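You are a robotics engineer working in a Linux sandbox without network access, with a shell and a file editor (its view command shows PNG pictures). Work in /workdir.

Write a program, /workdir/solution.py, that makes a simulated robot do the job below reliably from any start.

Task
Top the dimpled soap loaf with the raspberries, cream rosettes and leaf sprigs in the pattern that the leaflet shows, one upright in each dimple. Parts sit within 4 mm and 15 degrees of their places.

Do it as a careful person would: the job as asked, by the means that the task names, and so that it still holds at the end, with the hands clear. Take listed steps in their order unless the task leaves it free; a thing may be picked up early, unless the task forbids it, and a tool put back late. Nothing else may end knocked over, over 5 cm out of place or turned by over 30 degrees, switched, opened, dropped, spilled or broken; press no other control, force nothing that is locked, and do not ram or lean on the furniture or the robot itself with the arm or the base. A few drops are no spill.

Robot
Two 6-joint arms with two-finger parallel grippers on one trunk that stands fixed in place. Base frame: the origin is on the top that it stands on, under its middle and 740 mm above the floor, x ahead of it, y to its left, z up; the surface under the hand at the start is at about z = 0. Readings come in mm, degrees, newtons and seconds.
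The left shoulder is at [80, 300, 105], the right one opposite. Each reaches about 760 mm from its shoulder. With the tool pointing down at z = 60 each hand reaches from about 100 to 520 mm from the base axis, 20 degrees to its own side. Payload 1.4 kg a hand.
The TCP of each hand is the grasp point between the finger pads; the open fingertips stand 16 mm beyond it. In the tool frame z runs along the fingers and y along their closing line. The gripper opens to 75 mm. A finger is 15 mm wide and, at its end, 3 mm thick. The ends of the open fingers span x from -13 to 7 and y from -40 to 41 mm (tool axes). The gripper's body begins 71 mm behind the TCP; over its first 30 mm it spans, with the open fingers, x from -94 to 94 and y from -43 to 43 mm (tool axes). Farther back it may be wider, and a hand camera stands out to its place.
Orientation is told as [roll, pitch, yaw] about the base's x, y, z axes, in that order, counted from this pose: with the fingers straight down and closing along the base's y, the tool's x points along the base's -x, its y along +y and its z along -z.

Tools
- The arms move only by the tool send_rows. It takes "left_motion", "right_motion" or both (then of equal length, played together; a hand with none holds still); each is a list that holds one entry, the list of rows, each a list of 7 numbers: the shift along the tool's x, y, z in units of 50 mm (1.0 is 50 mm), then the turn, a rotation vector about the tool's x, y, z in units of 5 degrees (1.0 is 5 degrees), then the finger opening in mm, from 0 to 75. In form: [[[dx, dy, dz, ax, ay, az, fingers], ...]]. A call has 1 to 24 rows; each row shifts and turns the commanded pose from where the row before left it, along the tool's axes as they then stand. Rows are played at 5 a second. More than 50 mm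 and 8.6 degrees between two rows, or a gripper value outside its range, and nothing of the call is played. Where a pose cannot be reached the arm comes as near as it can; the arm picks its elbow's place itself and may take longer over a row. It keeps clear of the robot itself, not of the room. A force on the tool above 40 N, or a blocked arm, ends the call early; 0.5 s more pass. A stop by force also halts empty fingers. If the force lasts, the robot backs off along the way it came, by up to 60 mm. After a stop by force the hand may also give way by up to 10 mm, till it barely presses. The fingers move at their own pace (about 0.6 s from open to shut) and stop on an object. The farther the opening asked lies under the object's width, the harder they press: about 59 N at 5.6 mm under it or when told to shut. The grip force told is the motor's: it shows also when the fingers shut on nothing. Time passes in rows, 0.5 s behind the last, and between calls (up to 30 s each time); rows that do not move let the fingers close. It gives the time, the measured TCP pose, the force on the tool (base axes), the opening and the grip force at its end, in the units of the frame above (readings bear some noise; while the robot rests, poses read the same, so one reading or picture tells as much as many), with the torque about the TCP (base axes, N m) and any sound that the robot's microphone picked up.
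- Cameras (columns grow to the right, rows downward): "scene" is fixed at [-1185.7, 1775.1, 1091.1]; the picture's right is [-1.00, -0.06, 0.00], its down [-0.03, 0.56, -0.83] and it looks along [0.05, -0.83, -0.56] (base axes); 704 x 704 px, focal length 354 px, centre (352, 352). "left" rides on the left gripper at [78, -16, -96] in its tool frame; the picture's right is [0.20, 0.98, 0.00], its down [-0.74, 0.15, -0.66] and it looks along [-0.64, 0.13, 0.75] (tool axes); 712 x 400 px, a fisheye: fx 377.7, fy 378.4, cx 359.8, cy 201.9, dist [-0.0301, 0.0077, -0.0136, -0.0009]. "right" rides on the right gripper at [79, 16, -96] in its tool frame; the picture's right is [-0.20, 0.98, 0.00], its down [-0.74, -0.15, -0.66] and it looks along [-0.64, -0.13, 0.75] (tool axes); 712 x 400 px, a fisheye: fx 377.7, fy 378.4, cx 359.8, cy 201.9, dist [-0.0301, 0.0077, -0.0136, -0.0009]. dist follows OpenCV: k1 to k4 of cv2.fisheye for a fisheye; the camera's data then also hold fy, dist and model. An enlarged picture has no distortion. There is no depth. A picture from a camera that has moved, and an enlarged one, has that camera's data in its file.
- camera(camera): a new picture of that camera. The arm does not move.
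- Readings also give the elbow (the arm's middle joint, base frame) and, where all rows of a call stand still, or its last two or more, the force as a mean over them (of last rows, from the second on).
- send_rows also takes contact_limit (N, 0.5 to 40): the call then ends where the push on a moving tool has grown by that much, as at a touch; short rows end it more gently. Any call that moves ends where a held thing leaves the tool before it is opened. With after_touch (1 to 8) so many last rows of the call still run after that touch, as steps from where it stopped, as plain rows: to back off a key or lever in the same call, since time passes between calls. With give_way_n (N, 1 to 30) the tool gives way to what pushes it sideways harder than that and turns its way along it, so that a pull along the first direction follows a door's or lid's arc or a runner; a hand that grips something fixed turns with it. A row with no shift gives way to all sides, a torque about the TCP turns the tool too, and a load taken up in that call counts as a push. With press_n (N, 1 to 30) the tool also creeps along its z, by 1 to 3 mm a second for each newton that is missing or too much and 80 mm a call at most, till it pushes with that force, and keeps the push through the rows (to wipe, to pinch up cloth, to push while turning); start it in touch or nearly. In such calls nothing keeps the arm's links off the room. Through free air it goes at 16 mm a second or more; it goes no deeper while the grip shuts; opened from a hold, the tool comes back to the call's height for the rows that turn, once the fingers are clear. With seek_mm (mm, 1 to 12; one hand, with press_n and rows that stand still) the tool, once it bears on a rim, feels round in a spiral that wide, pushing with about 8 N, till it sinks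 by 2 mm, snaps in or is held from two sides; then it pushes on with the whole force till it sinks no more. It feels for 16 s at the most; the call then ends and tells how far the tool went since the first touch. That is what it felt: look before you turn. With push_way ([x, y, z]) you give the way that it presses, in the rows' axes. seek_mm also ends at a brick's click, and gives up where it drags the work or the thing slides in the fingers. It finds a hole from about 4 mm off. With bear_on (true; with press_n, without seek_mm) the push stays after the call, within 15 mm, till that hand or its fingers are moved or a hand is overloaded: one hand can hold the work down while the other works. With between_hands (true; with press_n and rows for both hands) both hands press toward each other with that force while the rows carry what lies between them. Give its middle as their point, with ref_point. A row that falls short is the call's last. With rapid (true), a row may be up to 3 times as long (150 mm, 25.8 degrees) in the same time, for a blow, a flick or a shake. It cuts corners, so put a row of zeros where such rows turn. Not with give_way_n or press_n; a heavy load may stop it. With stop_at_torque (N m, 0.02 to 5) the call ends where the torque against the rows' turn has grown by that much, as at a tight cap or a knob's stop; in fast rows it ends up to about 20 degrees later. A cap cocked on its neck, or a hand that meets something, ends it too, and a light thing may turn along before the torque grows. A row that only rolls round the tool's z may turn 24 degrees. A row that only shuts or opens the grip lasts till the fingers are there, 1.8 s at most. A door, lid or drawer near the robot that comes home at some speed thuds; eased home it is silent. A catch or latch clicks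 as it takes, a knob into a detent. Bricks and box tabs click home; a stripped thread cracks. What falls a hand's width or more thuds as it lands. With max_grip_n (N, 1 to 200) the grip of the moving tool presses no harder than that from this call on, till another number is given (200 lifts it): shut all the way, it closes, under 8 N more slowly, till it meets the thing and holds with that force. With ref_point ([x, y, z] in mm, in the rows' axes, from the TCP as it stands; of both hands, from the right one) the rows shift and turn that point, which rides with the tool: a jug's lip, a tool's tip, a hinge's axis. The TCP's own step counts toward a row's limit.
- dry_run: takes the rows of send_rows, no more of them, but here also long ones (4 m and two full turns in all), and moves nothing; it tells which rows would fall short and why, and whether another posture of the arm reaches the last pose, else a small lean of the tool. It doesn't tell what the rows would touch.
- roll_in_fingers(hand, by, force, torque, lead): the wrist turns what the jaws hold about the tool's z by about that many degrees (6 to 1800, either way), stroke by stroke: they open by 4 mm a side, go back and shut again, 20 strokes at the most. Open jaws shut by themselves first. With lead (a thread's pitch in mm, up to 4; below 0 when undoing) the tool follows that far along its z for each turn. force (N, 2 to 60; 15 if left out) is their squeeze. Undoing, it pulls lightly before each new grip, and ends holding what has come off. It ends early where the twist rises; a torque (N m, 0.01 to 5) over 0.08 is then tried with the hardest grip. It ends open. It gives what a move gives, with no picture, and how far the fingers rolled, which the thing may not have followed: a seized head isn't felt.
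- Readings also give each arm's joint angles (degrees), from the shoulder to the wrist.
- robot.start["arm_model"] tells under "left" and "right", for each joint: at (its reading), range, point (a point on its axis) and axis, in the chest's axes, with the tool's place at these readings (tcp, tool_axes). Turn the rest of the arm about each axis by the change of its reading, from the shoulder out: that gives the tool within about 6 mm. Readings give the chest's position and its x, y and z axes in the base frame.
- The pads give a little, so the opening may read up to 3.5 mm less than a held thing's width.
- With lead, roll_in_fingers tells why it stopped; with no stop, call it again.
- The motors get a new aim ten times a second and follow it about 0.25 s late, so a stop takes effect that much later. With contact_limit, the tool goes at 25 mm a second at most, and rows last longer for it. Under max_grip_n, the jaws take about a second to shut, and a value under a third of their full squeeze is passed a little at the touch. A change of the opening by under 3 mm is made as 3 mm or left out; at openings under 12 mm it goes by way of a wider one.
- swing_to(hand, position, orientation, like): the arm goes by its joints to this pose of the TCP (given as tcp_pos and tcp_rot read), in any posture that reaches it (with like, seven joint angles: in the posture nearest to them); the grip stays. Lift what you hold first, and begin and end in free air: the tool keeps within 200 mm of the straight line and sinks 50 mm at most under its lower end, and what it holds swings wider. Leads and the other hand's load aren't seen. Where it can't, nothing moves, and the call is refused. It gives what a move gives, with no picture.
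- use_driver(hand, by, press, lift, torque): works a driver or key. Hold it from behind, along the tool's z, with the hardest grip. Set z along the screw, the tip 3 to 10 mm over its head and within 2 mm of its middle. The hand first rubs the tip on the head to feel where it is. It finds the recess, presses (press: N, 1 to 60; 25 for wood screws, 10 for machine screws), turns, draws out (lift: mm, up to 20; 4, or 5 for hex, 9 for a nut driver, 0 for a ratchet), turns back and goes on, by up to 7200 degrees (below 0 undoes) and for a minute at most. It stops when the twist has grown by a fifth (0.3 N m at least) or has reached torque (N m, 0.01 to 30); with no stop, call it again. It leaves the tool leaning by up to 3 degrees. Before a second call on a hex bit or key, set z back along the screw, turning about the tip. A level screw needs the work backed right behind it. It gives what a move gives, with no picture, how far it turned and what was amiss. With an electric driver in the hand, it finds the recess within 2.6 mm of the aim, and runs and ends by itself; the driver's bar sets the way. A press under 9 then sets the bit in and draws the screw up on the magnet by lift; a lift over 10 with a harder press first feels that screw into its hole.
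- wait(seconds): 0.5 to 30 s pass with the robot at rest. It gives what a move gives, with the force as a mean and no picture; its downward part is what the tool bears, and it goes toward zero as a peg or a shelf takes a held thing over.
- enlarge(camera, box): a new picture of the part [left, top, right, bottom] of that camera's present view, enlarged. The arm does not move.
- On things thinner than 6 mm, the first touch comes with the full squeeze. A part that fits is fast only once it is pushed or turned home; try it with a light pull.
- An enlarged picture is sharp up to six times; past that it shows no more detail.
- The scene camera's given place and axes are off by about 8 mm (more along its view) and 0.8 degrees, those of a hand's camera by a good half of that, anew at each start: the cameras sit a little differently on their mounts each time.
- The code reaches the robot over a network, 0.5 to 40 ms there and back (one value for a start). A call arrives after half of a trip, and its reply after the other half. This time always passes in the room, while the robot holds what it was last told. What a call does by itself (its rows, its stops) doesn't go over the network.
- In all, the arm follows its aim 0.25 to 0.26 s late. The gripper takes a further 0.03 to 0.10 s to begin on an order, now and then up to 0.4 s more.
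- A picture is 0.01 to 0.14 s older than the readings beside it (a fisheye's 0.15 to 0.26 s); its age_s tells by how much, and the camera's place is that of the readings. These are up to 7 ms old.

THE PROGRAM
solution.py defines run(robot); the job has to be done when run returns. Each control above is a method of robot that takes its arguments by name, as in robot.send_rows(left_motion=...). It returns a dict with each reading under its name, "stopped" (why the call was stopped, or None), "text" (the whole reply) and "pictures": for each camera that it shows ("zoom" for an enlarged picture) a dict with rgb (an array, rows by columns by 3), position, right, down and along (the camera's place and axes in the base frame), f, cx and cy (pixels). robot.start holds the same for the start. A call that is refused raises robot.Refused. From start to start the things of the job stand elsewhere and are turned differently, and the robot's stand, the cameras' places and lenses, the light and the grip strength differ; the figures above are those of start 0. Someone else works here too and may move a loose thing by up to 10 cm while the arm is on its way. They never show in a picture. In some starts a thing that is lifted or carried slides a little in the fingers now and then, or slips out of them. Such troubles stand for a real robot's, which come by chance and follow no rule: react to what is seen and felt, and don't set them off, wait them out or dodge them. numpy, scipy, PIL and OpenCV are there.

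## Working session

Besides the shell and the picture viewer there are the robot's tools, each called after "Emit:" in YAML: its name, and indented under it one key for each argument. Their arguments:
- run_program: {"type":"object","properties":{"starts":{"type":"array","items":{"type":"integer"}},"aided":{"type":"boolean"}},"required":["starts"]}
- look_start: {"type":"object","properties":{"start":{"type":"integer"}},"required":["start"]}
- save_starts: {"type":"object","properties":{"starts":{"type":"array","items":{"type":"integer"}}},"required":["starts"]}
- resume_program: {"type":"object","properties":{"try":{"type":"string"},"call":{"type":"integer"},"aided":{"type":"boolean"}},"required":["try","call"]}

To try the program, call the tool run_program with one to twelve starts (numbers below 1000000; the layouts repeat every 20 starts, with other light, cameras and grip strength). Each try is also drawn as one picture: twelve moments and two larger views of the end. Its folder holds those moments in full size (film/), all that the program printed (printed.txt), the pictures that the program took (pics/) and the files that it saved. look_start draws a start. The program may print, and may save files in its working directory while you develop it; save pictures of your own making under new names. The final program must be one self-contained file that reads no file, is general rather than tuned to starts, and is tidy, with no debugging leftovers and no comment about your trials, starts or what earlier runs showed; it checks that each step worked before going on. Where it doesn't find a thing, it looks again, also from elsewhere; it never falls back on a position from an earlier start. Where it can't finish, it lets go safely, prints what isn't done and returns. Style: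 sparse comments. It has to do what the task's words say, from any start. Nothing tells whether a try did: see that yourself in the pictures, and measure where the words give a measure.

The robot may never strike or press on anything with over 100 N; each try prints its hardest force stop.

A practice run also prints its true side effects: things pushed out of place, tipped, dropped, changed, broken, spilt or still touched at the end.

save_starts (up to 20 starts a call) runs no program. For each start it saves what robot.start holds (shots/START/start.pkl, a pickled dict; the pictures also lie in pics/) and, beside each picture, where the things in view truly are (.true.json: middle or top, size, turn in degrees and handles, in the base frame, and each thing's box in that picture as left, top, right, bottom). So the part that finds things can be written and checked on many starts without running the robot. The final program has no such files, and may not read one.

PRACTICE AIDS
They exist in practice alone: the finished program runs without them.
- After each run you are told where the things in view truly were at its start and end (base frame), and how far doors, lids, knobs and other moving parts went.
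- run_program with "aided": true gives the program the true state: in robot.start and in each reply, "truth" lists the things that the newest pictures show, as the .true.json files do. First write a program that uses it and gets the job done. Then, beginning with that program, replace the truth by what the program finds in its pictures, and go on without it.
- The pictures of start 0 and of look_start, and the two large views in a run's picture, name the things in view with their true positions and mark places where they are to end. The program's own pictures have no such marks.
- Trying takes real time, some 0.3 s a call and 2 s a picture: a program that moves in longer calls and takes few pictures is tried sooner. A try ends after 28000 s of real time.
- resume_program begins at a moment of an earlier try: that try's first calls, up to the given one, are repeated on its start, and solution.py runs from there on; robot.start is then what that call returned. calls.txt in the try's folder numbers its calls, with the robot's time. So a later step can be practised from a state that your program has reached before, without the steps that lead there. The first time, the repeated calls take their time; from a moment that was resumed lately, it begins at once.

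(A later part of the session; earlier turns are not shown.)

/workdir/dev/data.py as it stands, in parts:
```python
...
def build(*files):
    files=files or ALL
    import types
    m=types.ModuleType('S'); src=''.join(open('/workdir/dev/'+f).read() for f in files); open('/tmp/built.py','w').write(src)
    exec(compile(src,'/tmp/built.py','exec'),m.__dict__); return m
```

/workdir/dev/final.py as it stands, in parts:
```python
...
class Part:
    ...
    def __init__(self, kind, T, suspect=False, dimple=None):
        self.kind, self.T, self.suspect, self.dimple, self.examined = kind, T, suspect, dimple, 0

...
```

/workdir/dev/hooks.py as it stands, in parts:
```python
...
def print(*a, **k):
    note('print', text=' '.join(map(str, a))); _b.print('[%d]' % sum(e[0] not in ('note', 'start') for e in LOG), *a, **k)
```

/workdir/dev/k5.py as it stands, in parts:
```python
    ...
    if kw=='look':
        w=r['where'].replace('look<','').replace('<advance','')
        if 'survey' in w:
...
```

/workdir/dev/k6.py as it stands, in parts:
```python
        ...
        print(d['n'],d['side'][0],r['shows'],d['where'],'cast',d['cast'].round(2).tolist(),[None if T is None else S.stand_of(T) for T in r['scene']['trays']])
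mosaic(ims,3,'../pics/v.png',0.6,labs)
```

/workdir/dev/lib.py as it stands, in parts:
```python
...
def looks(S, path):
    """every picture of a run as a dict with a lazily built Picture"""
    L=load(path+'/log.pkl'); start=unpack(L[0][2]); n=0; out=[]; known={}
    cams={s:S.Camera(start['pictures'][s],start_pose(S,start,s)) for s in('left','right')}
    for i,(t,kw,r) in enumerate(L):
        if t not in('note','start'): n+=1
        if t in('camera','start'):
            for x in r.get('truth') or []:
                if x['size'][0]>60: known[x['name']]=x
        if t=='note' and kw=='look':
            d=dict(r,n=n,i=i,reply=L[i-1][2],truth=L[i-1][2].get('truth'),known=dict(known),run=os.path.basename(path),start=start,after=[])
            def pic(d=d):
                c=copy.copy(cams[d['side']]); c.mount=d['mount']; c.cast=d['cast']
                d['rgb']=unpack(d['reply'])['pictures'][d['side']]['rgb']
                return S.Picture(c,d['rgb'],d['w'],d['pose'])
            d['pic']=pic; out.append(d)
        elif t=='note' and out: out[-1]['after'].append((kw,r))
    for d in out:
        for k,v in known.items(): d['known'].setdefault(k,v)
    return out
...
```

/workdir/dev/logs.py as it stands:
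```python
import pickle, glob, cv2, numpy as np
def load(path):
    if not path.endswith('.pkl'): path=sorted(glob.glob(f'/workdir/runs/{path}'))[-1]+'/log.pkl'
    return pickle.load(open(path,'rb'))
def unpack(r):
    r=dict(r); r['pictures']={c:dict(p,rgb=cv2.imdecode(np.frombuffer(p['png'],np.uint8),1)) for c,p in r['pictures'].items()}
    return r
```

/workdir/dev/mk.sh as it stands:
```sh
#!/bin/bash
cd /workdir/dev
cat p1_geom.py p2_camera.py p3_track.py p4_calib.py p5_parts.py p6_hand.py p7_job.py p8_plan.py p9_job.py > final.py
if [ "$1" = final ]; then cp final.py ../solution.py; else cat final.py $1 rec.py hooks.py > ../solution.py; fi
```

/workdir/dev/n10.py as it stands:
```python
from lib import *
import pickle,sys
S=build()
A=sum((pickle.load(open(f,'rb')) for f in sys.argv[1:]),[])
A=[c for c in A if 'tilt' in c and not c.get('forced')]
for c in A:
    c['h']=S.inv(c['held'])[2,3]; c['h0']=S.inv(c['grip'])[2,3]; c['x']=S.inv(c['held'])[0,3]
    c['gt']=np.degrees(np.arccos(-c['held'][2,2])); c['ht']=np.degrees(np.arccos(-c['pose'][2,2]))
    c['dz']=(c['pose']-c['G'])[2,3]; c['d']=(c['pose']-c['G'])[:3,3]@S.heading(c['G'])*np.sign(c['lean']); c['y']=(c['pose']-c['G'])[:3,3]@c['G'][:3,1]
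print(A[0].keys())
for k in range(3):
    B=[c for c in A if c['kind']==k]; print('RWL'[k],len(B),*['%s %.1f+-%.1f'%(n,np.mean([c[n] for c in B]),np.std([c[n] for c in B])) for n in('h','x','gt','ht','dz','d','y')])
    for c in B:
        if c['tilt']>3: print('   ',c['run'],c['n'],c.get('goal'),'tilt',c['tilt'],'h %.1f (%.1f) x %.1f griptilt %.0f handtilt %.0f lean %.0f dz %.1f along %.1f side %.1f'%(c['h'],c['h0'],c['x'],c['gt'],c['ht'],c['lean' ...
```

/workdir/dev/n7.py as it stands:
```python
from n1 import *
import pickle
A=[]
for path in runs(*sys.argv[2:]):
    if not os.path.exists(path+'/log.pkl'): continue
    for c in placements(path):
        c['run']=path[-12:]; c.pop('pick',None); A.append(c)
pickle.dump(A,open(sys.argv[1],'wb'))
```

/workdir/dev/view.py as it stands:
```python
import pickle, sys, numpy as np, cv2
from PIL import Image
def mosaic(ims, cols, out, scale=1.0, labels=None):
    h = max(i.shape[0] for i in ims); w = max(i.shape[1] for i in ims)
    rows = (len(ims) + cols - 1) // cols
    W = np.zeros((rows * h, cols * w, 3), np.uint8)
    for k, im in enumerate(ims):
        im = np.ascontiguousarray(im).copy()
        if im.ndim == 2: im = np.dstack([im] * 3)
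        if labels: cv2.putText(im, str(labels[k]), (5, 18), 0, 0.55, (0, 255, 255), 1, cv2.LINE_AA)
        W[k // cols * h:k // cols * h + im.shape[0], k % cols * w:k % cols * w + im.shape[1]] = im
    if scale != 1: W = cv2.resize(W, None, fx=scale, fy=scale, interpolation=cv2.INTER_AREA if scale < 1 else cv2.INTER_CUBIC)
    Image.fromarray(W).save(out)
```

Emit:
run_program:
  starts: [154,155,156,160,170,171,173,158,166,167,161,169]
  aided: true

```text
start 154: the program ran to its end; ended at 1013 s after 603 calls; force stops 0; side effects: none; picture: runs/036_start154/film.png
truly, at the start (base frame, mm): dimpled soap loaf middle [228.0, 61.0, 44.0], turned -84.0 degrees; raspberry embed middle [226.0, 381.0, 14.0], turned -90.0 degrees; raspberry embed middle [213.0, 324.0, 14.0], turned -4.0 degrees; raspberry embed middle [226.0, 289.0, 14.0], turned 4.0 degrees; raspberry embed middle [272.0, 381.0, 14.0], turned 51.0 degrees; raspberry embed middle [272.0, 335.0, 14.0], turned 98.0 degrees; raspberry embed middle [272.0, 289.0, 14.0], turned 145.0 degrees; raspberry embed middle [318.0, 381.0, 14.0], turned -168.0 degrees; raspberry embed middle [318.0, 335.0, 14.0], turned -121.0 degrees; cream rosette middle [223.0, -199.0, 15.0], turned -90.0 degrees; cream rosette middle [223.0, -245.0, 15.0], turned -43.0 degrees; cream rosette middle [223.0, -291.0, 15.0], turned 4.0 degrees; cream rosette middle [269.0, -199.0, 15.0], turned 51.0 degrees; cream rosette middle [269.0, -245.0, 15.0], turned 98.0 degrees; cream rosette middle [269.0, -291.0, 15.0], turned 145.0 degrees; leaf sprig middle [315.0, -199.0, 17.0], turned -90.0 degrees
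truly, at the end (base frame, mm): dimpled soap loaf middle [228.0, 61.0, 44.0], turned -84.0 degrees; raspberry embed middle [261.0, 2.0, 83.0], turned -145.0 degrees; raspberry embed middle [241.0, -64.0, 83.0], turned -88.0 degrees; raspberry embed middle [209.0, -4.0, 83.0], turned -4.0 degrees; raspberry embed middle [195.0, 120.0, 83.0], turned 1.0 degrees; raspberry embed middle [225.0, 101.0, 83.0], turned 32.0 degrees; raspberry embed middle [234.0, 20.0, 83.0], turned 96.0 degrees; raspberry embed middle [217.0, 185.0, 83.0], turned 118.0 degrees; raspberry embed middle [249.0, 125.0, 83.0], turned -127.0 degrees; cream rosette middle [212.0, -47.0, 84.0], turned -104.0 degrees; cream rosette middle [220.0, 143.0, 86.0], turned 71.0 degrees; cream rosette middle [243.0, 168.0, 84.0], turned -49.0 degrees; cream rosette middle [257.0, 42.0, 84.0], turned 73.0 degrees; cream rosette middle [198.0, 78.0, 84.0], turned 103.0 degrees; cream rosette middle [237.0, -22.0, 84.0], turned -158.0 degrees; leaf sprig middle [229.0, 60.0, 86.0], turned -47.0 degrees
[319] taken high cream rosette
[323] a cream rosette has slid and needs a new grip
[603] real 1925 s, cpu 109 s, 2357 entries

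start 155: the program ran to its end; ended at 914 s after 569 calls; force stops 0; side effects: none; picture: runs/036_start155/film.png
truly, at the start (base frame, mm): dimpled soap loaf middle [312.0, -60.0, 44.0], turned -76.0 degrees; raspberry embed middle [276.0, 281.0, 14.0], turned -90.0 degrees; raspberry embed middle [276.0, 235.0, 14.0], turned -43.0 degrees; raspberry embed middle [276.0, 189.0, 14.0], turned 4.0 degrees; raspberry embed middle [322.0, 281.0, 14.0], turned 51.0 degrees; raspberry embed middle [322.0, 235.0, 14.0], turned 98.0 degrees; raspberry embed middle [322.0, 189.0, 14.0], turned 145.0 degrees; raspberry embed middle [369.0, 182.0, 14.0], turned -103.0 degrees; raspberry embed middle [368.0, 235.0, 14.0], turned -121.0 degrees; cream rosette middle [273.0, -299.0, 15.0], turned -90.0 degrees; cream rosette middle [273.0, -345.0, 15.0], turned -43.0 degrees; cream rosette middle [273.0, -391.0, 15.0], turned 4.0 degrees; cream rosette middle [319.0, -299.0, 15.0], turned 51.0 degrees; cream rosette middle [319.0, -345.0, 15.0], turned 98.0 degrees; cream rosette middle [319.0, -391.0, 15.0], turned 145.0 degrees; leaf sprig middle [365.0, -299.0, 17.0], turned -90.0 degrees
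truly, at the end (base frame, mm): dimpled soap loaf middle [312.0, -60.0, 44.0], turned -76.0 degrees; raspberry embed middle [303.0, -128.0, 83.0], turned 160.0 degrees; raspberry embed middle [353.0, -113.0, 83.0], turned -59.0 degrees; raspberry embed middle [342.0, -182.0, 83.0], turned -42.0 degrees; raspberry embed middle [323.0, -99.0, 83.0], turned -3.0 degrees; raspberry embed middle [302.0, -18.0, 83.0], turned 59.0 degrees; raspberry embed middle [270.0, -5.0, 83.0], turned 163.0 degrees; raspberry embed middle [280.0, 63.0, 83.0], turned -130.0 degrees; raspberry embed middle [322.0, 9.0, 83.0], turned -140.0 degrees; cream rosette middle [311.0, 49.0, 84.0], turned -31.0 degrees; cream rosette middle [292.0, 21.0, 84.0], turned 22.0 degrees; cream rosette middle [282.0, -46.0, 84.0], turned 64.0 degrees; cream rosette middle [344.0, -74.0, 84.0], turned 84.0 degrees; cream rosette middle [333.0, -141.0, 84.0], turned 123.0 degrees; cream rosette middle [312.0, -169.0, 84.0], turned -168.0 degrees; leaf sprig middle [261.0, 35.0, 86.0], turned -56.0 degrees
[499] taken high leaf sprig
[503] a leaf sprig has slid and needs a new grip
[569] real 1735 s, cpu 88 s, 2015 entries

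start 156: the program ran to its end; ended at 1072 s after 641 calls; force stops 0; side effects: none; picture: runs/036_start156/film.png
truly, at the start (base frame, mm): dimpled soap loaf middle [256.0, -9.0, 44.0], turned -72.0 degrees; raspberry embed middle [234.0, 317.0, 14.0], turned -90.0 degrees; raspberry embed middle [234.0, 271.0, 14.0], turned -43.0 degrees; raspberry embed middle [233.0, 225.0, 14.0], turned 4.0 degrees; raspberry embed middle [280.0, 316.0, 14.0], turned 51.0 degrees; raspberry embed middle [330.0, 226.0, 14.0], turned 136.0 degrees; raspberry embed middle [279.0, 224.0, 14.0], turned 145.0 degrees; raspberry embed middle [326.0, 316.0, 14.0], turned -168.0 degrees; raspberry embed middle [326.0, 270.0, 14.0], turned -121.0 degrees; cream rosette middle [223.0, -249.0, 15.0], turned -90.0 degrees; cream rosette middle [223.0, -295.0, 15.0], turned -43.0 degrees; cream rosette middle [223.0, -341.0, 15.0], turned 4.0 degrees; cream rosette middle [269.0, -249.0, 15.0], turned 51.0 degrees; cream rosette middle [286.0, -298.0, 15.0], turned -173.0 degrees; cream rosette middle [355.0, -250.0, 15.0], turned -117.0 degrees; leaf sprig middle [315.0, -249.0, 17.0], turned -90.0 degrees
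truly, at the end (base frame, mm): dimpled soap loaf middle [256.0, -9.0, 44.0], turned -72.0 degrees; raspberry embed middle [295.0, -127.0, 83.0], turned -175.0 degrees; raspberry embed middle [251.0, -76.0, 83.0], turned 2.0 degrees; raspberry embed middle [300.0, -59.0, 83.0], turned -5.0 degrees; raspberry embed middle [268.0, -47.0, 83.0], turned -7.0 degrees; raspberry embed middle [216.0, 110.0, 83.0], turned 104.0 degrees; raspberry embed middle [212.0, 42.0, 83.0], turned 176.0 degrees; raspberry embed middle [241.0, 32.0, 83.0], turned 132.0 degrees; raspberry embed middle [262.0, 60.0, 83.0], turned -109.0 degrees; cream rosette middle [222.0, 3.0, 84.0], turned -71.0 degrees; cream rosette middle [249.0, 99.0, 84.0], turned 26.0 degrees; cream rosette middle [229.0, 70.0, 84.0], turned 77.0 degrees; cream rosette middle [287.0, -20.0, 84.0], turned 80.0 degrees; cream rosette middle [282.0, -89.0, 84.0], turned -156.0 degrees; cream rosette middle [263.0, -117.0, 84.0], turned -84.0 degrees; leaf sprig middle [315.0, -100.0, 86.0], turned -80.0 degrees
[471] taken high leaf sprig
[475] a leaf sprig has slid and needs a new grip
[479] the right hand was stopped: stopped in row 6 (right hand): the held thing left the tool; the commanded pose is now the measured one
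[641] real 2006 s, cpu 105 s, 2210 entries

start 160: the program ran to its end; ended at 990 s after 581 calls; force stops 0; side effects: none; picture: runs/036_start160/film.png
truly, at the start (base frame, mm): dimpled soap loaf middle [247.0, -66.0, 44.0], turned 110.0 degrees; raspberry embed middle [322.0, 190.0, 14.0], turned -65.0 degrees; raspberry embed middle [226.0, 235.0, 14.0], turned -43.0 degrees; raspberry embed middle [226.0, 189.0, 14.0], turned 4.0 degrees; raspberry embed middle [272.0, 281.0, 14.0], turned 51.0 degrees; raspberry embed middle [272.0, 235.0, 14.0], turned 98.0 degrees; raspberry embed middle [272.0, 189.0, 14.0], turned 145.0 degrees; raspberry embed middle [318.0, 281.0, 14.0], turned -168.0 degrees; raspberry embed middle [318.0, 235.0, 14.0], turned -121.0 degrees; cream rosette middle [223.0, -299.0, 15.0], turned -90.0 degrees; cream rosette middle [223.0, -345.0, 15.0], turned -43.0 degrees; cream rosette middle [223.0, -391.0, 15.0], turned 4.0 degrees; cream rosette middle [269.0, -299.0, 15.0], turned 51.0 degrees; cream rosette middle [269.0, -345.0, 15.0], turned 98.0 degrees; cream rosette middle [269.0, -391.0, 15.0], turned 145.0 degrees; leaf sprig middle [317.0, -336.0, 17.0], turned -143.0 degrees
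truly, at the end (base frame, mm): dimpled soap loaf middle [247.0, -66.0, 44.0], turned 110.0 degrees; raspberry embed middle [203.0, 54.0, 83.0], turned -101.0 degrees; raspberry embed middle [245.0, -134.0, 83.0], turned -118.0 degrees; raspberry embed middle [292.0, -184.0, 83.0], turned -9.0 degrees; raspberry embed middle [295.0, -117.0, 83.0], turned 40.0 degrees; raspberry embed middle [261.0, -104.0, 83.0], turned 50.0 degrees; raspberry embed middle [201.0, -16.0, 83.0], turned 52.0 degrees; raspberry embed middle [233.0, -26.0, 83.0], turned 152.0 degrees; raspberry embed middle [249.0, 3.0, 83.0], turned -138.0 degrees; cream rosette middle [236.0, 41.0, 84.0], turned -10.0 degrees; cream rosette middle [218.0, 12.0, 84.0], turned 47.0 degrees; cream rosette middle [214.0, -56.0, 84.0], turned 69.0 degrees; cream rosette middle [280.0, -77.0, 84.0], turned 92.0 degrees; cream rosette middle [277.0, -144.0, 84.0], turned 155.0 degrees; cream rosette middle [258.0, -174.0, 84.0], turned -148.0 degrees; leaf sprig middle [186.0, 23.0, 86.0], turned -98.0 degrees
[504] taken high leaf sprig
[508] a leaf sprig has slid and needs a new grip
[581] real 1872 s, cpu 101 s, 2066 entries

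start 170: the program ran to its end; ended at 946 s after 563 calls; force stops 0; side effects: none; picture: runs/036_start170/film.png
truly, at the start (base frame, mm): dimpled soap loaf middle [237.0, -13.0, 44.0], turned -101.0 degrees; raspberry embed middle [236.0, 329.0, 14.0], turned -94.0 degrees; raspberry embed middle [233.0, 283.0, 14.0], turned -47.0 degrees; raspberry embed middle [230.0, 237.0, 14.0], turned 0.0 degrees; raspberry embed middle [282.0, 326.0, 14.0], turned 47.0 degrees; raspberry embed middle [279.0, 280.0, 14.0], turned 94.0 degrees; raspberry embed middle [276.0, 234.0, 14.0], turned 141.0 degrees; raspberry embed middle [328.0, 322.0, 14.0], turned -172.0 degrees; raspberry embed middle [332.0, 256.0, 14.0], turned 172.0 degrees; cream rosette middle [223.0, -249.0, 15.0], turned -90.0 degrees; cream rosette middle [223.0, -295.0, 15.0], turned -43.0 degrees; cream rosette middle [223.0, -341.0, 15.0], turned 4.0 degrees; cream rosette middle [269.0, -249.0, 15.0], turned 51.0 degrees; cream rosette middle [269.0, -295.0, 15.0], turned 98.0 degrees; cream rosette middle [269.0, -341.0, 15.0], turned 145.0 degrees; leaf sprig middle [315.0, -249.0, 17.0], turned -90.0 degrees
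truly, at the end (base frame, mm): dimpled soap loaf middle [237.0, -13.0, 44.0], turned -101.0 degrees; raspberry embed middle [198.0, -69.0, 83.0], turned -134.0 degrees; raspberry embed middle [214.0, -135.0, 83.0], turned -139.0 degrees; raspberry embed middle [251.0, -79.0, 83.0], turned -47.0 degrees; raspberry embed middle [245.0, 30.0, 83.0], turned -16.0 degrees; raspberry embed middle [230.0, -53.0, 83.0], turned 19.0 degrees; raspberry embed middle [223.0, 53.0, 83.0], turned 116.0 degrees; raspberry embed middle [275.0, 45.0, 83.0], turned 168.0 degrees; raspberry embed middle [261.0, 112.0, 83.0], turned 139.0 degrees; cream rosette middle [215.0, 13.0, 84.0], turned -85.0 degrees; cream rosette middle [282.0, 86.0, 84.0], turned 10.0 degrees; cream rosette middle [253.0, 71.0, 84.0], turned 83.0 degrees; cream rosette middle [191.0, -111.0, 84.0], turned 44.0 degrees; cream rosette middle [260.0, -38.0, 84.0], turned 105.0 degrees; cream rosette middle [221.0, -96.0, 84.0], turned -141.0 degrees; leaf sprig middle [268.0, 3.0, 86.0], turned -80.0 degrees
[404] taken high leaf sprig
[409] a leaf sprig has slid and needs a new grip
[563] real 1769 s, cpu 101 s, 2003 entries

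start 171: the program ran to its end; ended at 1061 s after 637 calls; force stops 0; side effects: none; picture: runs/036_start171/film.png
truly, at the start (base frame, mm): dimpled soap loaf middle [230.0, -17.0, 44.0], turned -49.0 degrees; raspberry embed middle [219.0, 323.0, 14.0], turned -89.0 degrees; raspberry embed middle [220.0, 277.0, 14.0], turned -42.0 degrees; raspberry embed middle [265.0, 324.0, 14.0], turned 52.0 degrees; raspberry embed middle [323.0, 228.0, 14.0], turned -132.0 degrees; raspberry embed middle [267.0, 232.0, 14.0], turned 146.0 degrees; raspberry embed middle [311.0, 325.0, 14.0], turned -167.0 degrees; raspberry embed middle [312.0, 279.0, 14.0], turned -120.0 degrees; cream rosette middle [223.0, -295.0, 15.0], turned -43.0 degrees; cream rosette middle [223.0, -341.0, 15.0], turned 4.0 degrees; cream rosette middle [269.0, -249.0, 15.0], turned 51.0 degrees; cream rosette middle [311.0, -254.0, 15.0], turned -24.0 degrees; cream rosette middle [269.0, -341.0, 15.0], turned 145.0 degrees; leaf sprig middle [355.0, -355.0, 17.0], turned -119.0 degrees; leaf sprig middle [315.0, -295.0, 17.0], turned -43.0 degrees; leaf sprig middle [315.0, -341.0, 17.0], turned 4.0 degrees
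truly, at the end (base frame, mm): dimpled soap loaf middle [173.0, 2.0, 44.0], turned -49.0 degrees; raspberry embed middle [256.0, -91.0, 83.0], turned 174.0 degrees; raspberry embed middle [195.0, -62.0, 83.0], turned -153.0 degrees; raspberry embed middle [111.0, 33.0, 83.0], turned -67.0 degrees; raspberry embed middle [201.0, -28.0, 83.0], turned -30.0 degrees; raspberry embed middle [151.0, 66.0, 83.0], turned 140.0 degrees; raspberry embed middle [235.0, -27.0, 83.0], turned 38.0 degrees; raspberry embed middle [90.0, 95.0, 83.0], turned 110.0 degrees; raspberry embed middle [146.0, 35.0, 83.0], turned 169.0 degrees; cream rosette middle [139.0, 0.0, 84.0], turned -32.0 degrees; cream rosette middle [123.0, 99.0, 84.0], turned 48.0 degrees; cream rosette middle [117.0, 65.0, 84.0], turned 117.0 degrees; cream rosette middle [228.0, -60.0, 84.0], turned 106.0 degrees; cream rosette middle [222.0, -94.0, 84.0], turned 22.0 degrees; cream rosette middle [207.0, 4.0, 84.0], turned -139.0 degrees; leaf sprig middle [174.0, 3.0, 86.0], turned 9.0 degrees
[49] new stand loaf [190.    5.2   2.3]
[73] new stand card [448.8  21.3  -1.6]
[78] new stand tray1 [ 291.8 -301.5    1.6]
[95] new stand tray0 [269.5 275.3   0. ]
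[509] taken high leaf sprig
[514] a leaf sprig has slid and needs a new grip
[637] real 2032 s, cpu 109 s, 2196 entries

start 173: the program ran to its end; ended at 1009 s after 585 calls; force stops 0; side effects: none; picture: runs/036_start173/film.png
truly, at the start (base frame, mm): dimpled soap loaf middle [227.0, 2.0, 44.0], turned 146.0 degrees; raspberry embed middle [226.0, 331.0, 14.0], turned -90.0 degrees; raspberry embed middle [226.0, 285.0, 14.0], turned -43.0 degrees; raspberry embed middle [272.0, 331.0, 14.0], turned 51.0 degrees; raspberry embed middle [272.0, 285.0, 14.0], turned 98.0 degrees; raspberry embed middle [272.0, 239.0, 14.0], turned 145.0 degrees; raspberry embed middle [318.0, 331.0, 14.0], turned -168.0 degrees; raspberry embed middle [318.0, 268.0, 14.0], turned -62.0 degrees; cream rosette middle [223.0, -295.0, 15.0], turned -43.0 degrees; cream rosette middle [223.0, -341.0, 15.0], turned 4.0 degrees; cream rosette middle [269.0, -249.0, 15.0], turned 51.0 degrees; cream rosette middle [269.0, -295.0, 15.0], turned 98.0 degrees; cream rosette middle [269.0, -341.0, 15.0], turned 145.0 degrees; leaf sprig middle [315.0, -249.0, 17.0], turned -90.0 degrees; leaf sprig middle [315.0, -295.0, 17.0], turned -43.0 degrees; leaf sprig middle [315.0, -341.0, 17.0], turned 4.0 degrees
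truly, at the end (base frame, mm): dimpled soap loaf middle [227.0, 2.0, 44.0], turned 146.0 degrees; raspberry embed middle [160.0, 16.0, 83.0], turned -151.0 degrees; raspberry embed middle [331.0, -67.0, 83.0], turned -104.0 degrees; raspberry embed middle [265.0, -55.0, 83.0], turned -81.0 degrees; raspberry embed middle [294.0, -9.0, 83.0], turned -69.0 degrees; raspberry embed middle [260.0, -21.0, 83.0], turned 46.0 degrees; raspberry embed middle [192.0, 26.0, 83.0], turned 96.0 degrees; raspberry embed middle [190.0, 60.0, 83.0], turned 80.0 degrees; raspberry embed middle [121.0, 73.0, 83.0], turned -142.0 degrees; cream rosette middle [258.0, 12.0, 84.0], turned -38.0 degrees; cream rosette middle [154.0, 82.0, 84.0], turned 29.0 degrees; cream rosette middle [156.0, 48.0, 84.0], turned 108.0 degrees; cream rosette middle [298.0, -79.0, 84.0], turned 94.0 degrees; cream rosette middle [194.0, -10.0, 84.0], turned 165.0 degrees; cream rosette middle [296.0, -45.0, 84.0], turned -150.0 degrees; leaf sprig middle [226.0, 1.0, 86.0], turned -48.0 degrees
[119] a raspberry doesn't look as expected
[474] taken high leaf sprig
[478] a leaf sprig has slid and needs a new grip
[585] real 1891 s, cpu 104 s, 2065 entries

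start 158: the program ran to its end; ended at 985 s after 575 calls; force stops 0; side effects: none; picture: runs/036_start158/film.png
truly, at the start (base frame, mm): dimpled soap loaf middle [209.0, 46.0, 44.0], turned -67.0 degrees; raspberry embed middle [262.0, 279.0, 14.0], turned 107.0 degrees; raspberry embed middle [214.0, 372.0, 14.0], turned 55.0 degrees; raspberry embed middle [217.0, 326.0, 14.0], turned 102.0 degrees; raspberry embed middle [221.0, 280.0, 14.0], turned 149.0 degrees; raspberry embed middle [260.0, 375.0, 14.0], turned -164.0 degrees; raspberry embed middle [263.0, 329.0, 14.0], turned -117.0 degrees; cream rosette middle [302.0, -298.0, 15.0], turned 89.0 degrees; cream rosette middle [219.0, -245.0, 15.0], turned 98.0 degrees; cream rosette middle [219.0, -291.0, 15.0], turned 145.0 degrees; leaf sprig middle [265.0, -199.0, 17.0], turned -90.0 degrees; leaf sprig middle [265.0, -245.0, 17.0], turned -43.0 degrees; leaf sprig middle [265.0, -291.0, 17.0], turned 4.0 degrees; leaf sprig middle [311.0, -199.0, 17.0], turned 51.0 degrees; leaf sprig middle [311.0, -245.0, 17.0], turned 98.0 degrees; rosette tray middle [242.0, -245.0, 6.0], turned -90.0 degrees
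truly, at the end (base frame, mm): dimpled soap loaf middle [209.0, 46.0, 44.0], turned -67.0 degrees; raspberry embed middle [257.0, 0.0, 83.0], turned -169.0 degrees; raspberry embed middle [191.0, 86.0, 83.0], turned 54.0 degrees; raspberry embed middle [209.0, -22.0, 83.0], turned 4.0 degrees; raspberry embed middle [160.0, 93.0, 83.0], turned 36.0 degrees; raspberry embed middle [258.0, -69.0, 83.0], turned 4.0 degrees; raspberry embed middle [224.0, 9.0, 83.0], turned 80.0 degrees; raspberry embed middle [160.0, 161.0, 83.0], turned 120.0 degrees; raspberry embed middle [210.0, 114.0, 83.0], turned -99.0 degrees; cream rosette middle [191.0, 153.0, 84.0], turned -28.0 degrees; cream rosette middle [224.0, -61.0, 84.0], turned 1.0 degrees; cream rosette middle [241.0, -32.0, 84.0], turned 158.0 degrees; cream rosette middle [242.0, 37.0, 84.0], turned 64.0 degrees; cream rosette middle [174.0, 55.0, 84.0], turned 106.0 degrees; cream rosette middle [175.0, 123.0, 84.0], turned -114.0 degrees; leaf sprig middle [209.0, 48.0, 86.0], turned -41.0 degrees
[464] taken high leaf sprig
[575] real 1810 s, cpu 107 s, 2243 entries

start 166: the program ran to its end; ended at 1478 s after 747 calls; force stops 0; side effects: none; picture: runs/036_start166/film.png
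truly, at the start (base frame, mm): dimpled soap loaf middle [198.0, -15.0, 44.0], turned -103.0 degrees; raspberry embed middle [222.0, 331.0, 14.0], turned 51.0 degrees; raspberry embed middle [279.0, 238.0, 14.0], turned 80.0 degrees; raspberry embed middle [222.0, 239.0, 14.0], turned 145.0 degrees; raspberry embed middle [268.0, 331.0, 14.0], turned -168.0 degrees; raspberry embed middle [268.0, 285.0, 14.0], turned -121.0 degrees; cream rosette middle [173.0, -249.0, 15.0], turned -90.0 degrees; cream rosette middle [173.0, -295.0, 15.0], turned -43.0 degrees; cream rosette middle [304.0, -346.0, 15.0], turned -43.0 degrees; cream rosette middle [219.0, -249.0, 15.0], turned 51.0 degrees; cream rosette middle [219.0, -295.0, 15.0], turned 98.0 degrees; cream rosette middle [219.0, -341.0, 15.0], turned 145.0 degrees; leaf sprig middle [265.0, -249.0, 17.0], turned -90.0 degrees; leaf sprig middle [265.0, -295.0, 17.0], turned -43.0 degrees; leaf sprig middle [174.0, -341.0, 17.0], turned -129.0 degrees; leaf sprig middle [311.0, -249.0, 17.0], turned 51.0 degrees
truly, at the end (base frame, mm): dimpled soap loaf middle [198.0, -15.0, 44.0], turned -103.0 degrees; raspberry embed middle [160.0, -71.0, 83.0], turned -124.0 degrees; raspberry embed middle [226.0, 109.0, 83.0], turned -47.0 degrees; raspberry embed middle [210.0, -81.0, 83.0], turned -23.0 degrees; raspberry embed middle [240.0, 40.0, 83.0], turned 69.0 degrees; raspberry embed middle [188.0, 52.0, 83.0], turned 136.0 degrees; raspberry embed middle [207.0, 28.0, 83.0], turned -176.0 degrees; cream rosette middle [248.0, 81.0, 84.0], turned 17.0 degrees; cream rosette middle [148.0, -111.0, 84.0], turned 117.0 degrees; cream rosette middle [220.0, -43.0, 84.0], turned 65.0 degrees; cream rosette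 middle [217.0, 66.0, 84.0], turned 160.0 degrees; cream rosette middle [177.0, 12.0, 84.0], turned -56.0 degrees; leaf sprig middle [168.0, -28.0, 86.0], turned 6.0 degrees; leaf sprig middle [195.0, 93.0, 86.0], turned -37.0 degrees; leaf sprig middle [199.0, -16.0, 86.0], turned 75.0 degrees; leaf sprig middle [230.0, 0.0, 86.0], turned 136.0 degrees
[93] the leaflet can't be read
[703] taken high leaf sprig
[747] real 2630 s, cpu 186 s, 2487 entries

start 167: the program ran to its end; ended at 1247 s after 736 calls; force stops 0; side effects: none; picture: runs/036_start167/film.png
truly, at the start (base frame, mm): dimpled soap loaf middle [184.0, 39.0, 44.0], turned -71.0 degrees; raspberry embed middle [225.0, 375.0, 14.0], turned 55.0 degrees; raspberry embed middle [228.0, 329.0, 14.0], turned 102.0 degrees; raspberry embed middle [231.0, 284.0, 14.0], turned 149.0 degrees; raspberry embed middle [271.0, 378.0, 14.0], turned -164.0 degrees; raspberry embed middle [279.0, 299.0, 14.0], turned -145.0 degrees; cream rosette middle [173.0, -199.0, 15.0], turned -90.0 degrees; cream rosette middle [173.0, -245.0, 15.0], turned -43.0 degrees; cream rosette middle [173.0, -291.0, 15.0], turned 4.0 degrees; cream rosette middle [219.0, -199.0, 15.0], turned 51.0 degrees; cream rosette middle [219.0, -245.0, 15.0], turned 98.0 degrees; cream rosette middle [219.0, -291.0, 15.0], turned 145.0 degrees; leaf sprig middle [265.0, -199.0, 17.0], turned -90.0 degrees; leaf sprig middle [265.0, -245.0, 17.0], turned -43.0 degrees; leaf sprig middle [265.0, -291.0, 17.0], turned 4.0 degrees; leaf sprig middle [304.0, -192.0, 17.0], turned 3.0 degrees
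truly, at the end (base frame, mm): dimpled soap loaf middle [184.0, 39.0, 44.0], turned -71.0 degrees; raspberry embed middle [142.0, 159.0, 83.0], turned -139.0 degrees; raspberry embed middle [180.0, -31.0, 83.0], turned -44.0 degrees; raspberry embed middle [225.0, -79.0, 83.0], turned -87.0 degrees; raspberry embed middle [138.0, 88.0, 83.0], turned 31.0 degrees; raspberry embed middle [229.0, -11.0, 83.0], turned 28.0 degrees; raspberry embed middle [198.0, 0.0, 83.0], turned 80.0 degrees; raspberry embed middle [191.0, 107.0, 83.0], turned 177.0 degrees; raspberry embed middle [171.0, 77.0, 83.0], turned 142.0 degrees; cream rosette middle [174.0, 146.0, 84.0], turned -26.0 degrees; cream rosette middle [192.0, -70.0, 84.0], turned 4.0 degrees; cream rosette middle [157.0, 117.0, 84.0], turned 99.0 degrees; cream rosette middle [212.0, -41.0, 84.0], turned 87.0 degrees; cream rosette middle [216.0, 27.0, 84.0], turned 157.0 degrees; cream rosette middle [152.0, 49.0, 84.0], turned 136.0 degrees; leaf sprig middle [185.0, 38.0, 86.0], turned 3.0 degrees
[511] taken high leaf sprig
[515] a leaf sprig has slid and needs a new grip
[666] unseat 18 W suspect
[736] real 2303 s, cpu 132 s, 2893 entries

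start 161: the program ran to its end; ended at 968 s after 586 calls; force stops 0; side effects: none; picture: runs/036_start161/film.png
truly, at the start (base frame, mm): dimpled soap loaf middle [226.0, -19.0, 44.0], turned -139.0 degrees; raspberry embed middle [226.0, 331.0, 14.0], turned -90.0 degrees; raspberry embed middle [226.0, 285.0, 14.0], turned -43.0 degrees; raspberry embed middle [226.0, 239.0, 14.0], turned 4.0 degrees; raspberry embed middle [272.0, 331.0, 14.0], turned 51.0 degrees; raspberry embed middle [272.0, 285.0, 14.0], turned 98.0 degrees; raspberry embed middle [272.0, 239.0, 14.0], turned 145.0 degrees; raspberry embed middle [318.0, 331.0, 14.0], turned -168.0 degrees; raspberry embed middle [318.0, 285.0, 14.0], turned -121.0 degrees; cream rosette middle [223.0, -295.0, 15.0], turned -43.0 degrees; cream rosette middle [223.0, -341.0, 15.0], turned 4.0 degrees; cream rosette middle [269.0, -249.0, 15.0], turned 51.0 degrees; cream rosette middle [269.0, -295.0, 15.0], turned 98.0 degrees; cream rosette middle [363.0, -356.0, 15.0], turned -58.0 degrees; leaf sprig middle [315.0, -249.0, 17.0], turned -90.0 degrees; leaf sprig middle [315.0, -295.0, 17.0], turned -43.0 degrees
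truly, at the end (base frame, mm): dimpled soap loaf middle [226.0, -19.0, 44.0], turned -139.0 degrees; raspberry embed middle [195.0, -80.0, 83.0], turned 175.0 degrees; raspberry embed middle [129.0, -100.0, 83.0], turned -127.0 degrees; raspberry embed middle [160.0, -39.0, 83.0], turned -40.0 degrees; raspberry embed middle [291.0, 3.0, 83.0], turned -9.0 degrees; raspberry embed middle [194.0, -45.0, 83.0], turned 51.0 degrees; raspberry embed middle [257.0, 9.0, 83.0], turned 104.0 degrees; raspberry embed middle [321.0, 63.0, 83.0], turned 145.0 degrees; raspberry embed middle [255.0, 44.0, 83.0], turned -165.0 degrees; cream rosette middle [323.0, 28.0, 84.0], turned -158.0 degrees; cream rosette middle [290.0, 35.0, 84.0], turned 33.0 degrees; cream rosette middle [224.0, 14.0, 84.0], turned 152.0 degrees; cream rosette middle [162.0, -74.0, 84.0], turned 111.0 degrees; cream rosette middle [128.0, -68.0, 84.0], turned -171.0 degrees; cream rosette middle [228.0, -53.0, 84.0], turned 104.0 degrees; leaf sprig middle [226.0, -18.0, 86.0], turned -29.0 degrees
[517] taken high leaf sprig
[522] a leaf sprig has slid and needs a new grip
[586] real 1817 s, cpu 98 s, 2045 entries

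start 169: the program ran to its end; ended at 1279 s after 738 calls; force stops 0; side effects: none; picture: runs/036_start169/film.png
truly, at the start (base frame, mm): dimpled soap loaf middle [331.0, 53.0, 44.0], turned -88.0 degrees; raspberry embed middle [270.0, 352.0, 14.0], turned 139.0 degrees; raspberry embed middle [371.0, 286.0, 14.0], turned 70.0 degrees; raspberry embed middle [271.0, 290.0, 14.0], turned 5.0 degrees; raspberry embed middle [315.0, 383.0, 14.0], turned 52.0 degrees; raspberry embed middle [316.0, 337.0, 14.0], turned 99.0 degrees; raspberry embed middle [317.0, 291.0, 14.0], turned 146.0 degrees; raspberry embed middle [361.0, 384.0, 14.0], turned -167.0 degrees; raspberry embed middle [362.0, 338.0, 14.0], turned -120.0 degrees; cream rosette middle [273.0, -199.0, 15.0], turned -90.0 degrees; cream rosette middle [273.0, -245.0, 15.0], turned -43.0 degrees; cream rosette middle [273.0, -291.0, 15.0], turned 4.0 degrees; cream rosette middle [319.0, -199.0, 15.0], turned 51.0 degrees; cream rosette middle [319.0, -245.0, 15.0], turned 98.0 degrees; cream rosette middle [319.0, -291.0, 15.0], turned 145.0 degrees; leaf sprig middle [365.0, -199.0, 17.0], turned -90.0 degrees
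truly, at the end (base frame, mm): dimpled soap loaf middle [331.0, 53.0, 44.0], turned -88.0 degrees; raspberry embed middle [304.0, -12.0, 83.0], turned 114.0 degrees; raspberry embed middle [355.0, 119.0, 83.0], turned 28.0 degrees; raspberry embed middle [335.0, -72.0, 83.0], turned -45.0 degrees; raspberry embed middle [329.0, 96.0, 83.0], turned -3.0 degrees; raspberry embed middle [332.0, 11.0, 83.0], turned 46.0 degrees; raspberry embed middle [360.0, -8.0, 83.0], turned 128.0 degrees; raspberry embed middle [325.0, 179.0, 83.0], turned 154.0 degrees; raspberry embed middle [301.0, 115.0, 83.0], turned -137.0 degrees; cream rosette middle [354.0, 159.0, 84.0], turned -49.0 degrees; cream rosette middle [302.0, 73.0, 84.0], turned -44.0 degrees; cream rosette middle [328.0, 138.0, 84.0], turned -39.0 degrees; cream rosette middle [307.0, -53.0, 84.0], turned 51.0 degrees; cream rosette middle [334.0, -31.0, 84.0], turned 132.0 degrees; leaf sprig middle [330.0, 53.0, 86.0], turned -58.0 degrees; leaf sprig middle [358.0, 76.0, 86.0], turned -3.0 degrees
[319] the right hand was stopped: stopped in row 6 (right hand): the held thing left the tool; the commanded pose is now the measured one
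[570] taken high leaf sprig
[575] a leaf sprig has slid and needs a new grip
[680] unseat 11 W suspect
[738] real 2361 s, cpu 138 s, 3353 entries
```

```bash
cd /workdir/dev; ./mk.sh final; python z1.py '036*'; python n7.py /tmp/pe.pkl '036*' >/dev/null; python n10.py /tmp/pe.pkl | cut -c1-170; python i1.py 036_start154 036_start167 036_start169; python - <<'E'
import pickle
A=pickle.load(open('/tmp/pe.pkl','rb')); ids={}
for c in A: ids.setdefault((c['run'],c['n']),[]).append(c)
print(len(A),len(ids),'retried',sum(len(v)>1 for v in ids.values()))
E
```

```text
36_start154 unseen [2, 5, 13] odd ['W11 t12 off1.7 z86 @602'] max off 2.5
36_start155 unseen [2, 9, 13] odd [] max off 2.0
36_start156 unseen [] odd [] max off 2.3
36_start158 unseen [2, 13] odd [] max off 2.2
36_start160 unseen [2, 9, 16] odd [] max off 2.2
36_start161 unseen [2, 5, 13, 16] odd [] max off 2.5
36_start166 unseen [9, 13, 16] odd [] max off 2.6
36_start167 unseen [] odd [] max off 2.0
36_start169 unseen [2, 13] odd [] max off 2.5
36_start170 unseen [2, 5, 9, 13] odd [] max off 2.0
36_start171 unseen [] odd [] max off 2.1
36_start173 unseen [13] odd [] max off 2.5
dict_keys(['n', 'side', 'kind', 'grip', 'run', 'goal', 'site', 'G', 'lean', 'pose', 'held', 'released', 'tilt', 'off', 'z', 'h', 'h0', 'x', 'gt', 'ht', 'dz', 'd', 'y'])
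R 102 h 3.5+-0.9 x 0.7+-1.0 gt 5.0+-6.1 ht 11.4+-6.7 dz 0.5+-0.6 d 1.7+-0.6 y -0.0+-0.5
W 84 h 4.7+-0.9 x 0.4+-1.2 gt 4.1+-6.8 ht 11.2+-6.3 dz 0.7+-0.9 d 1.4+-0.7 y 0.0+-0.5
    036_start154 426 11 tilt 12 h 4.5 (4.5) x -0.5 griptilt 0 handtilt 10 lean -10 dz 0.7 along 1.7 side -0.9 [ 0.8 -1.5  9.0]
    036_start167 329 18 tilt 11 h 6.9 (6.9) x -0.1 griptilt 10 handtilt 21 lean -10 dz 2.8 along -0.3 side 0.0 [-0.3 -0.1  8.0]
    036_start167 329 18 tilt 11 h 6.9 (6.9) x -0.1 griptilt 10 handtilt 21 lean -10 dz 2.8 along -0.3 side 0.0 [-0.3 -0.1  8.0]
    036_start169 361 11 tilt 17 h 5.1 (4.6) x 4.8 griptilt 20 handtilt 30 lean -10 dz 2.7 along 1.0 side 0.4 [-2.1 -1.9  9.0]
    036_start169 361 11 tilt 17 h 5.1 (4.6) x 4.8 griptilt 20 handtilt 30 lean -10 dz 2.7 along 1.0 side 0.4 [-2.1 -1.9  9.0]
L 37 h 5.4+-0.9 x 0.2+-1.2 gt 3.4+-5.1 ht 11.3+-6.0 dz -0.5+-0.6 d 1.3+-0.8 y 0.0+-0.4
36_start154
   593 10 W11:0.6[12]
   602 4 W3:0.2
36_start167
   655 11 W18:2.1[11]
   666 4 W18:1.5[11]
   734 6 
36_start169
   518 5 L16:0.1
   559 6 L9:-1.0
   671 13 W0:1.2 W11:3.2[17]
   680 4 W11:3.9[17]
   737 5 
249 230 retried 19
```

```bash
cd /workdir/dev; grep -n "def find_leaflet" -B1 -A32 p7_job.py; grep -n "def read_leaflet\|def read_pattern" -A34 p*.py | cut -d- -f3- | head -60; python - <<'E'
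from lib import *
L=load('../runs/036_start166/log.pkl'); n=0; last=None; out=[]
for t,kw,r in L:
    if t not in('note','start'): n+=1
    if t=='note' and kw=='look':
        w=r['where'].replace('look<','').replace('<advance','')
        if w!=last: out.append('%d %s'%(n,w)); last=w
    if t=='note' and kw=='pick': break
print(' | '.join(out)[:1800], n)
E
```

```text
230-
231:    def find_leaflet(self):
232-        spots = grid((450, 550), np.arange(-400, 401, 50), (100, 200))
233-        card, wanted = self.scene.card, np.ones(len(spots))
234-        for k in range(14):
235-            if not card.lost:
236-                return
237-            if card.glimpse is None or k % 3 == 2:
238-                self.survey(spots, wanted, 450, unit(np.array([-2, 0, 1])))
239-            else:
240-                ahead = unit(card.glimpse * (1, 1, 0))
241-                across = np.outer(np.arange(-200, 201, 50), np.cross(UP, ahead))
242-                field = np.concatenate([card.glimpse + across + k * (0.5 * ahead + UP) for k in (-55, 0, 55)])
243-                self.survey(field, np.ones(len(field)), 400, unit(UP - 2 * ahead))
244-        raise Mishap("the leaflet can't be read")
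245-
246-    def view(self, picture, middle, screens=()):
247-        """The picture, and what of it is free of these screens and of the parts in front of a part with this middle."""
248-        eye = picture.eye[:3, 3]
249-        nearer = [p.body() for p in self.scene.parts() if 15 < norm(p.middle - middle) < 70 and norm(p.middle - eye) < norm(middle - eye)]
250-        return picture, picture.free([*screens, *nearer])
251-
252-    def locate(self, picture, part, screens=()):
253-        """The fit of a part's outline near where it is thought to be, and the share of the outline that it met."""
254-        fit = fit_part([self.view(picture, part.middle, screens)], part.kind, part.T)
255-        return (part.T, 0) if fit is None else (fit.T, fit.share(least=35 if screens else 15))
256-
257-    def missing(self):
258-        """The kinds of which fewer parts are known than the pattern needs."""
259-        known = [part.kind for part in self.scene.parts()] + [hand.held.kind for hand in self.hands if hand.held]
260-        return [kind for kind in range(3) if known.count(kind) < self.scene.pattern.count(kind)]
261-
262-    def note_loss(self, X):
263-        self.loss, self.searched, self.wary = X, False, True
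p5_parts.py:137:def read_leaflet(picture):
    """The card's stand and the kind shown for each dimple; if it is only partly seen, a point on it."""
    free = picture.free()
    pink = cv2.morphologyEx(np.uint8((picture.tone @ PINK > 0.13) & (picture.tone @ YELLOW < 0.3) & (free > 1)), cv2.MORPH_OPEN, np.ones((3, 3)))
    green = (picture.tone @ RED < -0.4) & (picture.tone @ YELLOW > 0.2)
    glimpse = None
    for contour in cv2.findContours(pink, cv2.RETR_EXTERNAL, cv2.CHAIN_APPROX_NONE)[0]:
        inside = cv2.fillConvexPoly(np.zeros_like(pink), cv2.convexHull(contour), 1) > 0
        if inside.sum() < 1500 or green[inside].mean() < 0.015:
            continue
        rays = picture.camera.rays(contour[:, 0])
        facing = pose(Rotation.align_vectors([rays.mean(0)], [UP])[0].as_matrix())
        rays = apply(inv(facing), rays)
        glimpse = apply(picture.eye @ facing, UP * min(500, 378 * np.sqrt(30000 / inside.sum())))
        hull = cv2.convexHull(np.float32(rays[:, :2] / rays[:, 2:] * 1000))
        corners = cv2.approxPolyDP(hull, 0.02 * cv2.arcLength(hull, True), True)[:, 0] / 1000
        if len(corners) != 4:
            continue
        field = np.array([(-1, 1, 0), (1, 1, 0), (1, -1, 0), (-1, -1, 0)]) * np.r_[INNER, 0] * CARD_SCALE
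        for k in range(4):
            ordered = np.roll(np.float64(corners), k, 0)
            _, rotation, place = cv2.solvePnP(field, ordered, np.eye(3), None, flags=cv2.SOLVEPNP_SQPNP)
            T = picture.eye @ facing @ twist(np.r_[place.ravel(), rotation.ravel()])
            if abs(np.arcsin(T[2, 1]) - CARD_SLOPE) > 15 * DEG or abs(T[2, 3] - CARD_FIELD[2, 3]) > 40:
                continue
            spots = picture.project(apply(T, (DIMPLES[:, None] * (1, 1, 0) + 3.5 * circle(8)) * CARD_SCALE))
            tones = np.median(sample(picture.tone, spots), 1)
            pattern = [symbol(tone, np.median(picture.tone[inside], 0)) for tone in tones]
            if None not in pattern and sample(free, spots).min() > 0:
                def misses(x):
                    X = apply(inv(picture.eye @ facing) @ flat(x) @ CARD_FIELD, field)
                    return (X[:, :2] / X[:, 2:] - ordered).ravel()

                stand = flat(least_squares(misses, stand_of(T @ inv(CARD_FIELD))).x)
                return stand, pattern, T[:3, 3]
5 get_ready<prepare | 20 survey<find_loaf<prepare | 23 survey<calibrate<prepare | 60 survey<find_leaflet<prepare | 95 survey<find_parts | 98 survey<examine<examine_suspects<find_parts | 113 survey<find_parts | 116 survey<examine<examine_suspects<find_parts | 196 survey<find_parts | 199 survey<examine<examine_suspects<find_parts | 240 survey<find_parts | 246 survey<examine<examine_suspects<find_parts | 262 survey<find_parts | 265 survey<examine<examine_suspects<find_parts | 276 survey<find_parts | 278 survey<examine<examine_suspects<find_parts 282
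```

```bash
cd /workdir/dev; cat k6.py; python - <<'E'
from lib import *
S=build()
L=load('../runs/036_start166/log.pkl'); n=0; ims=[]
import cv2
for t,kw,r in L:
    if t not in('note','start'): n+=1
    if t=='camera': pic=list(r['pictures'].values())[0]
    if t=='note' and kw=='look' and 55<n<97:
        im=cv2.imdecode(np.frombuffer(pic['png'],np.uint8),1)[...,::-1].copy(); im=cv2.resize(im,(356,200),interpolation=cv2.INTER_AREA); cv2.putText(im,'%d %s'%(n,r['side']),(4,16),0,0.55,(0,255,255),2); ims.append(im)
    if t=='note' and kw in('examined','forgot') and n<283: print(n,kw[:4],'RWL'[r['kind']],r['T'][:3,3].round(),end='; ')
    if t=='note' and kw=='looked' and 55<n<97: print(n,r['shows'],r['scene']['card'] is not None,end=' | ')
    if t=='start': print([(y['name'],y['centre']) for y in r['truth'] if 'leaflet' in y['name']])
ims=ims[:20]; ims+=[ims[0]*0]*(-len(ims)%4)
cv2.imwrite('../pics/v.png',np.vstack([np.hstack(ims[i:i+4]) for i in range(0,len(ims),4)]))
E
```

```text
from lib import *
from view import mosaic
import sys
S=build(); Ls=looks(S,runs(sys.argv[1])[0]); ims=[]; labs=[]
want=[tuple(map(int,(a+'-'+a).split('-')[:2])) for a in sys.argv[2:]]
for d in Ls:
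    if any(lo<=d['n']<=hi for lo,hi in want):
        r=[r for k,r in d['after'] if k=='looked'][0]; d['pic']()
        ims.append(d['rgb']); labs.append('%d %s %s'%(d['n'],d['side'][0],''.join(s[0]+s[-1] for s in r['shows'])))
        print(d['n'],d['side'][0],r['shows'],d['where'],'cast',d['cast'].round(2).tolist(),[None if T is None else S.stand_of(T) for T in r['scene']['trays']])
mosaic(ims,3,'../pics/v.png',0.6,labs)
[]
56 ['loaf'] False | 60 [] False | 62 [] False | 65 ['loaf'] False | 67 [] False | 70 ['loaf'] False | 72 ['loaf'] False | 75 [] False | 77 [] False | 80 ['loaf'] False | 82 ['loaf'] False | 85 [] False | 88 [] False | 90 [] False | 93 [] True | 95 ['loaf'] True | 103 exam R [ 247.0  289.0    0.0]; 110 exam R [ 260.0  244.0    4.0]; 134 forg W [-173.0  -85.0   -0.0]; 134 exam W [-173.0  -85.0   -0.0]; 142 exam W [ 214.0 -293.0    2.0]; 150 exam W [ 217.0 -339.0    4.0]; 156 exam W [ 302.0 -341.0    4.0]; 163 exam L [ 171.0 -339.0    4.0]; 171 exam L [ 260.0 -246.0    4.0]; 179 exam L [ 261.0 -292.0    4.0]; 185 exam L [ 306.0 -245.0    4.0]; 193 exam L [ 307.0 -290.0    4.0]; 203 exam R [ 158.0  242.0    4.0]; 213 exam R [ 156.0  288.0    4.0]; 223 exam R [ 156.0  334.0    4.0]; 230 exam R [ 202.0  335.0    4.0]; 238 exam R [ 204.0  243.0    4.0]; 252 exam W [ 169.0 -248.0    4.0]; 260 exam W [ 213.0 -247.0    4.0]; 273 exam W [ 170.0 -293.0    4.0]; 282 exam R [ 247.0  336.0    4.0]; 
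```

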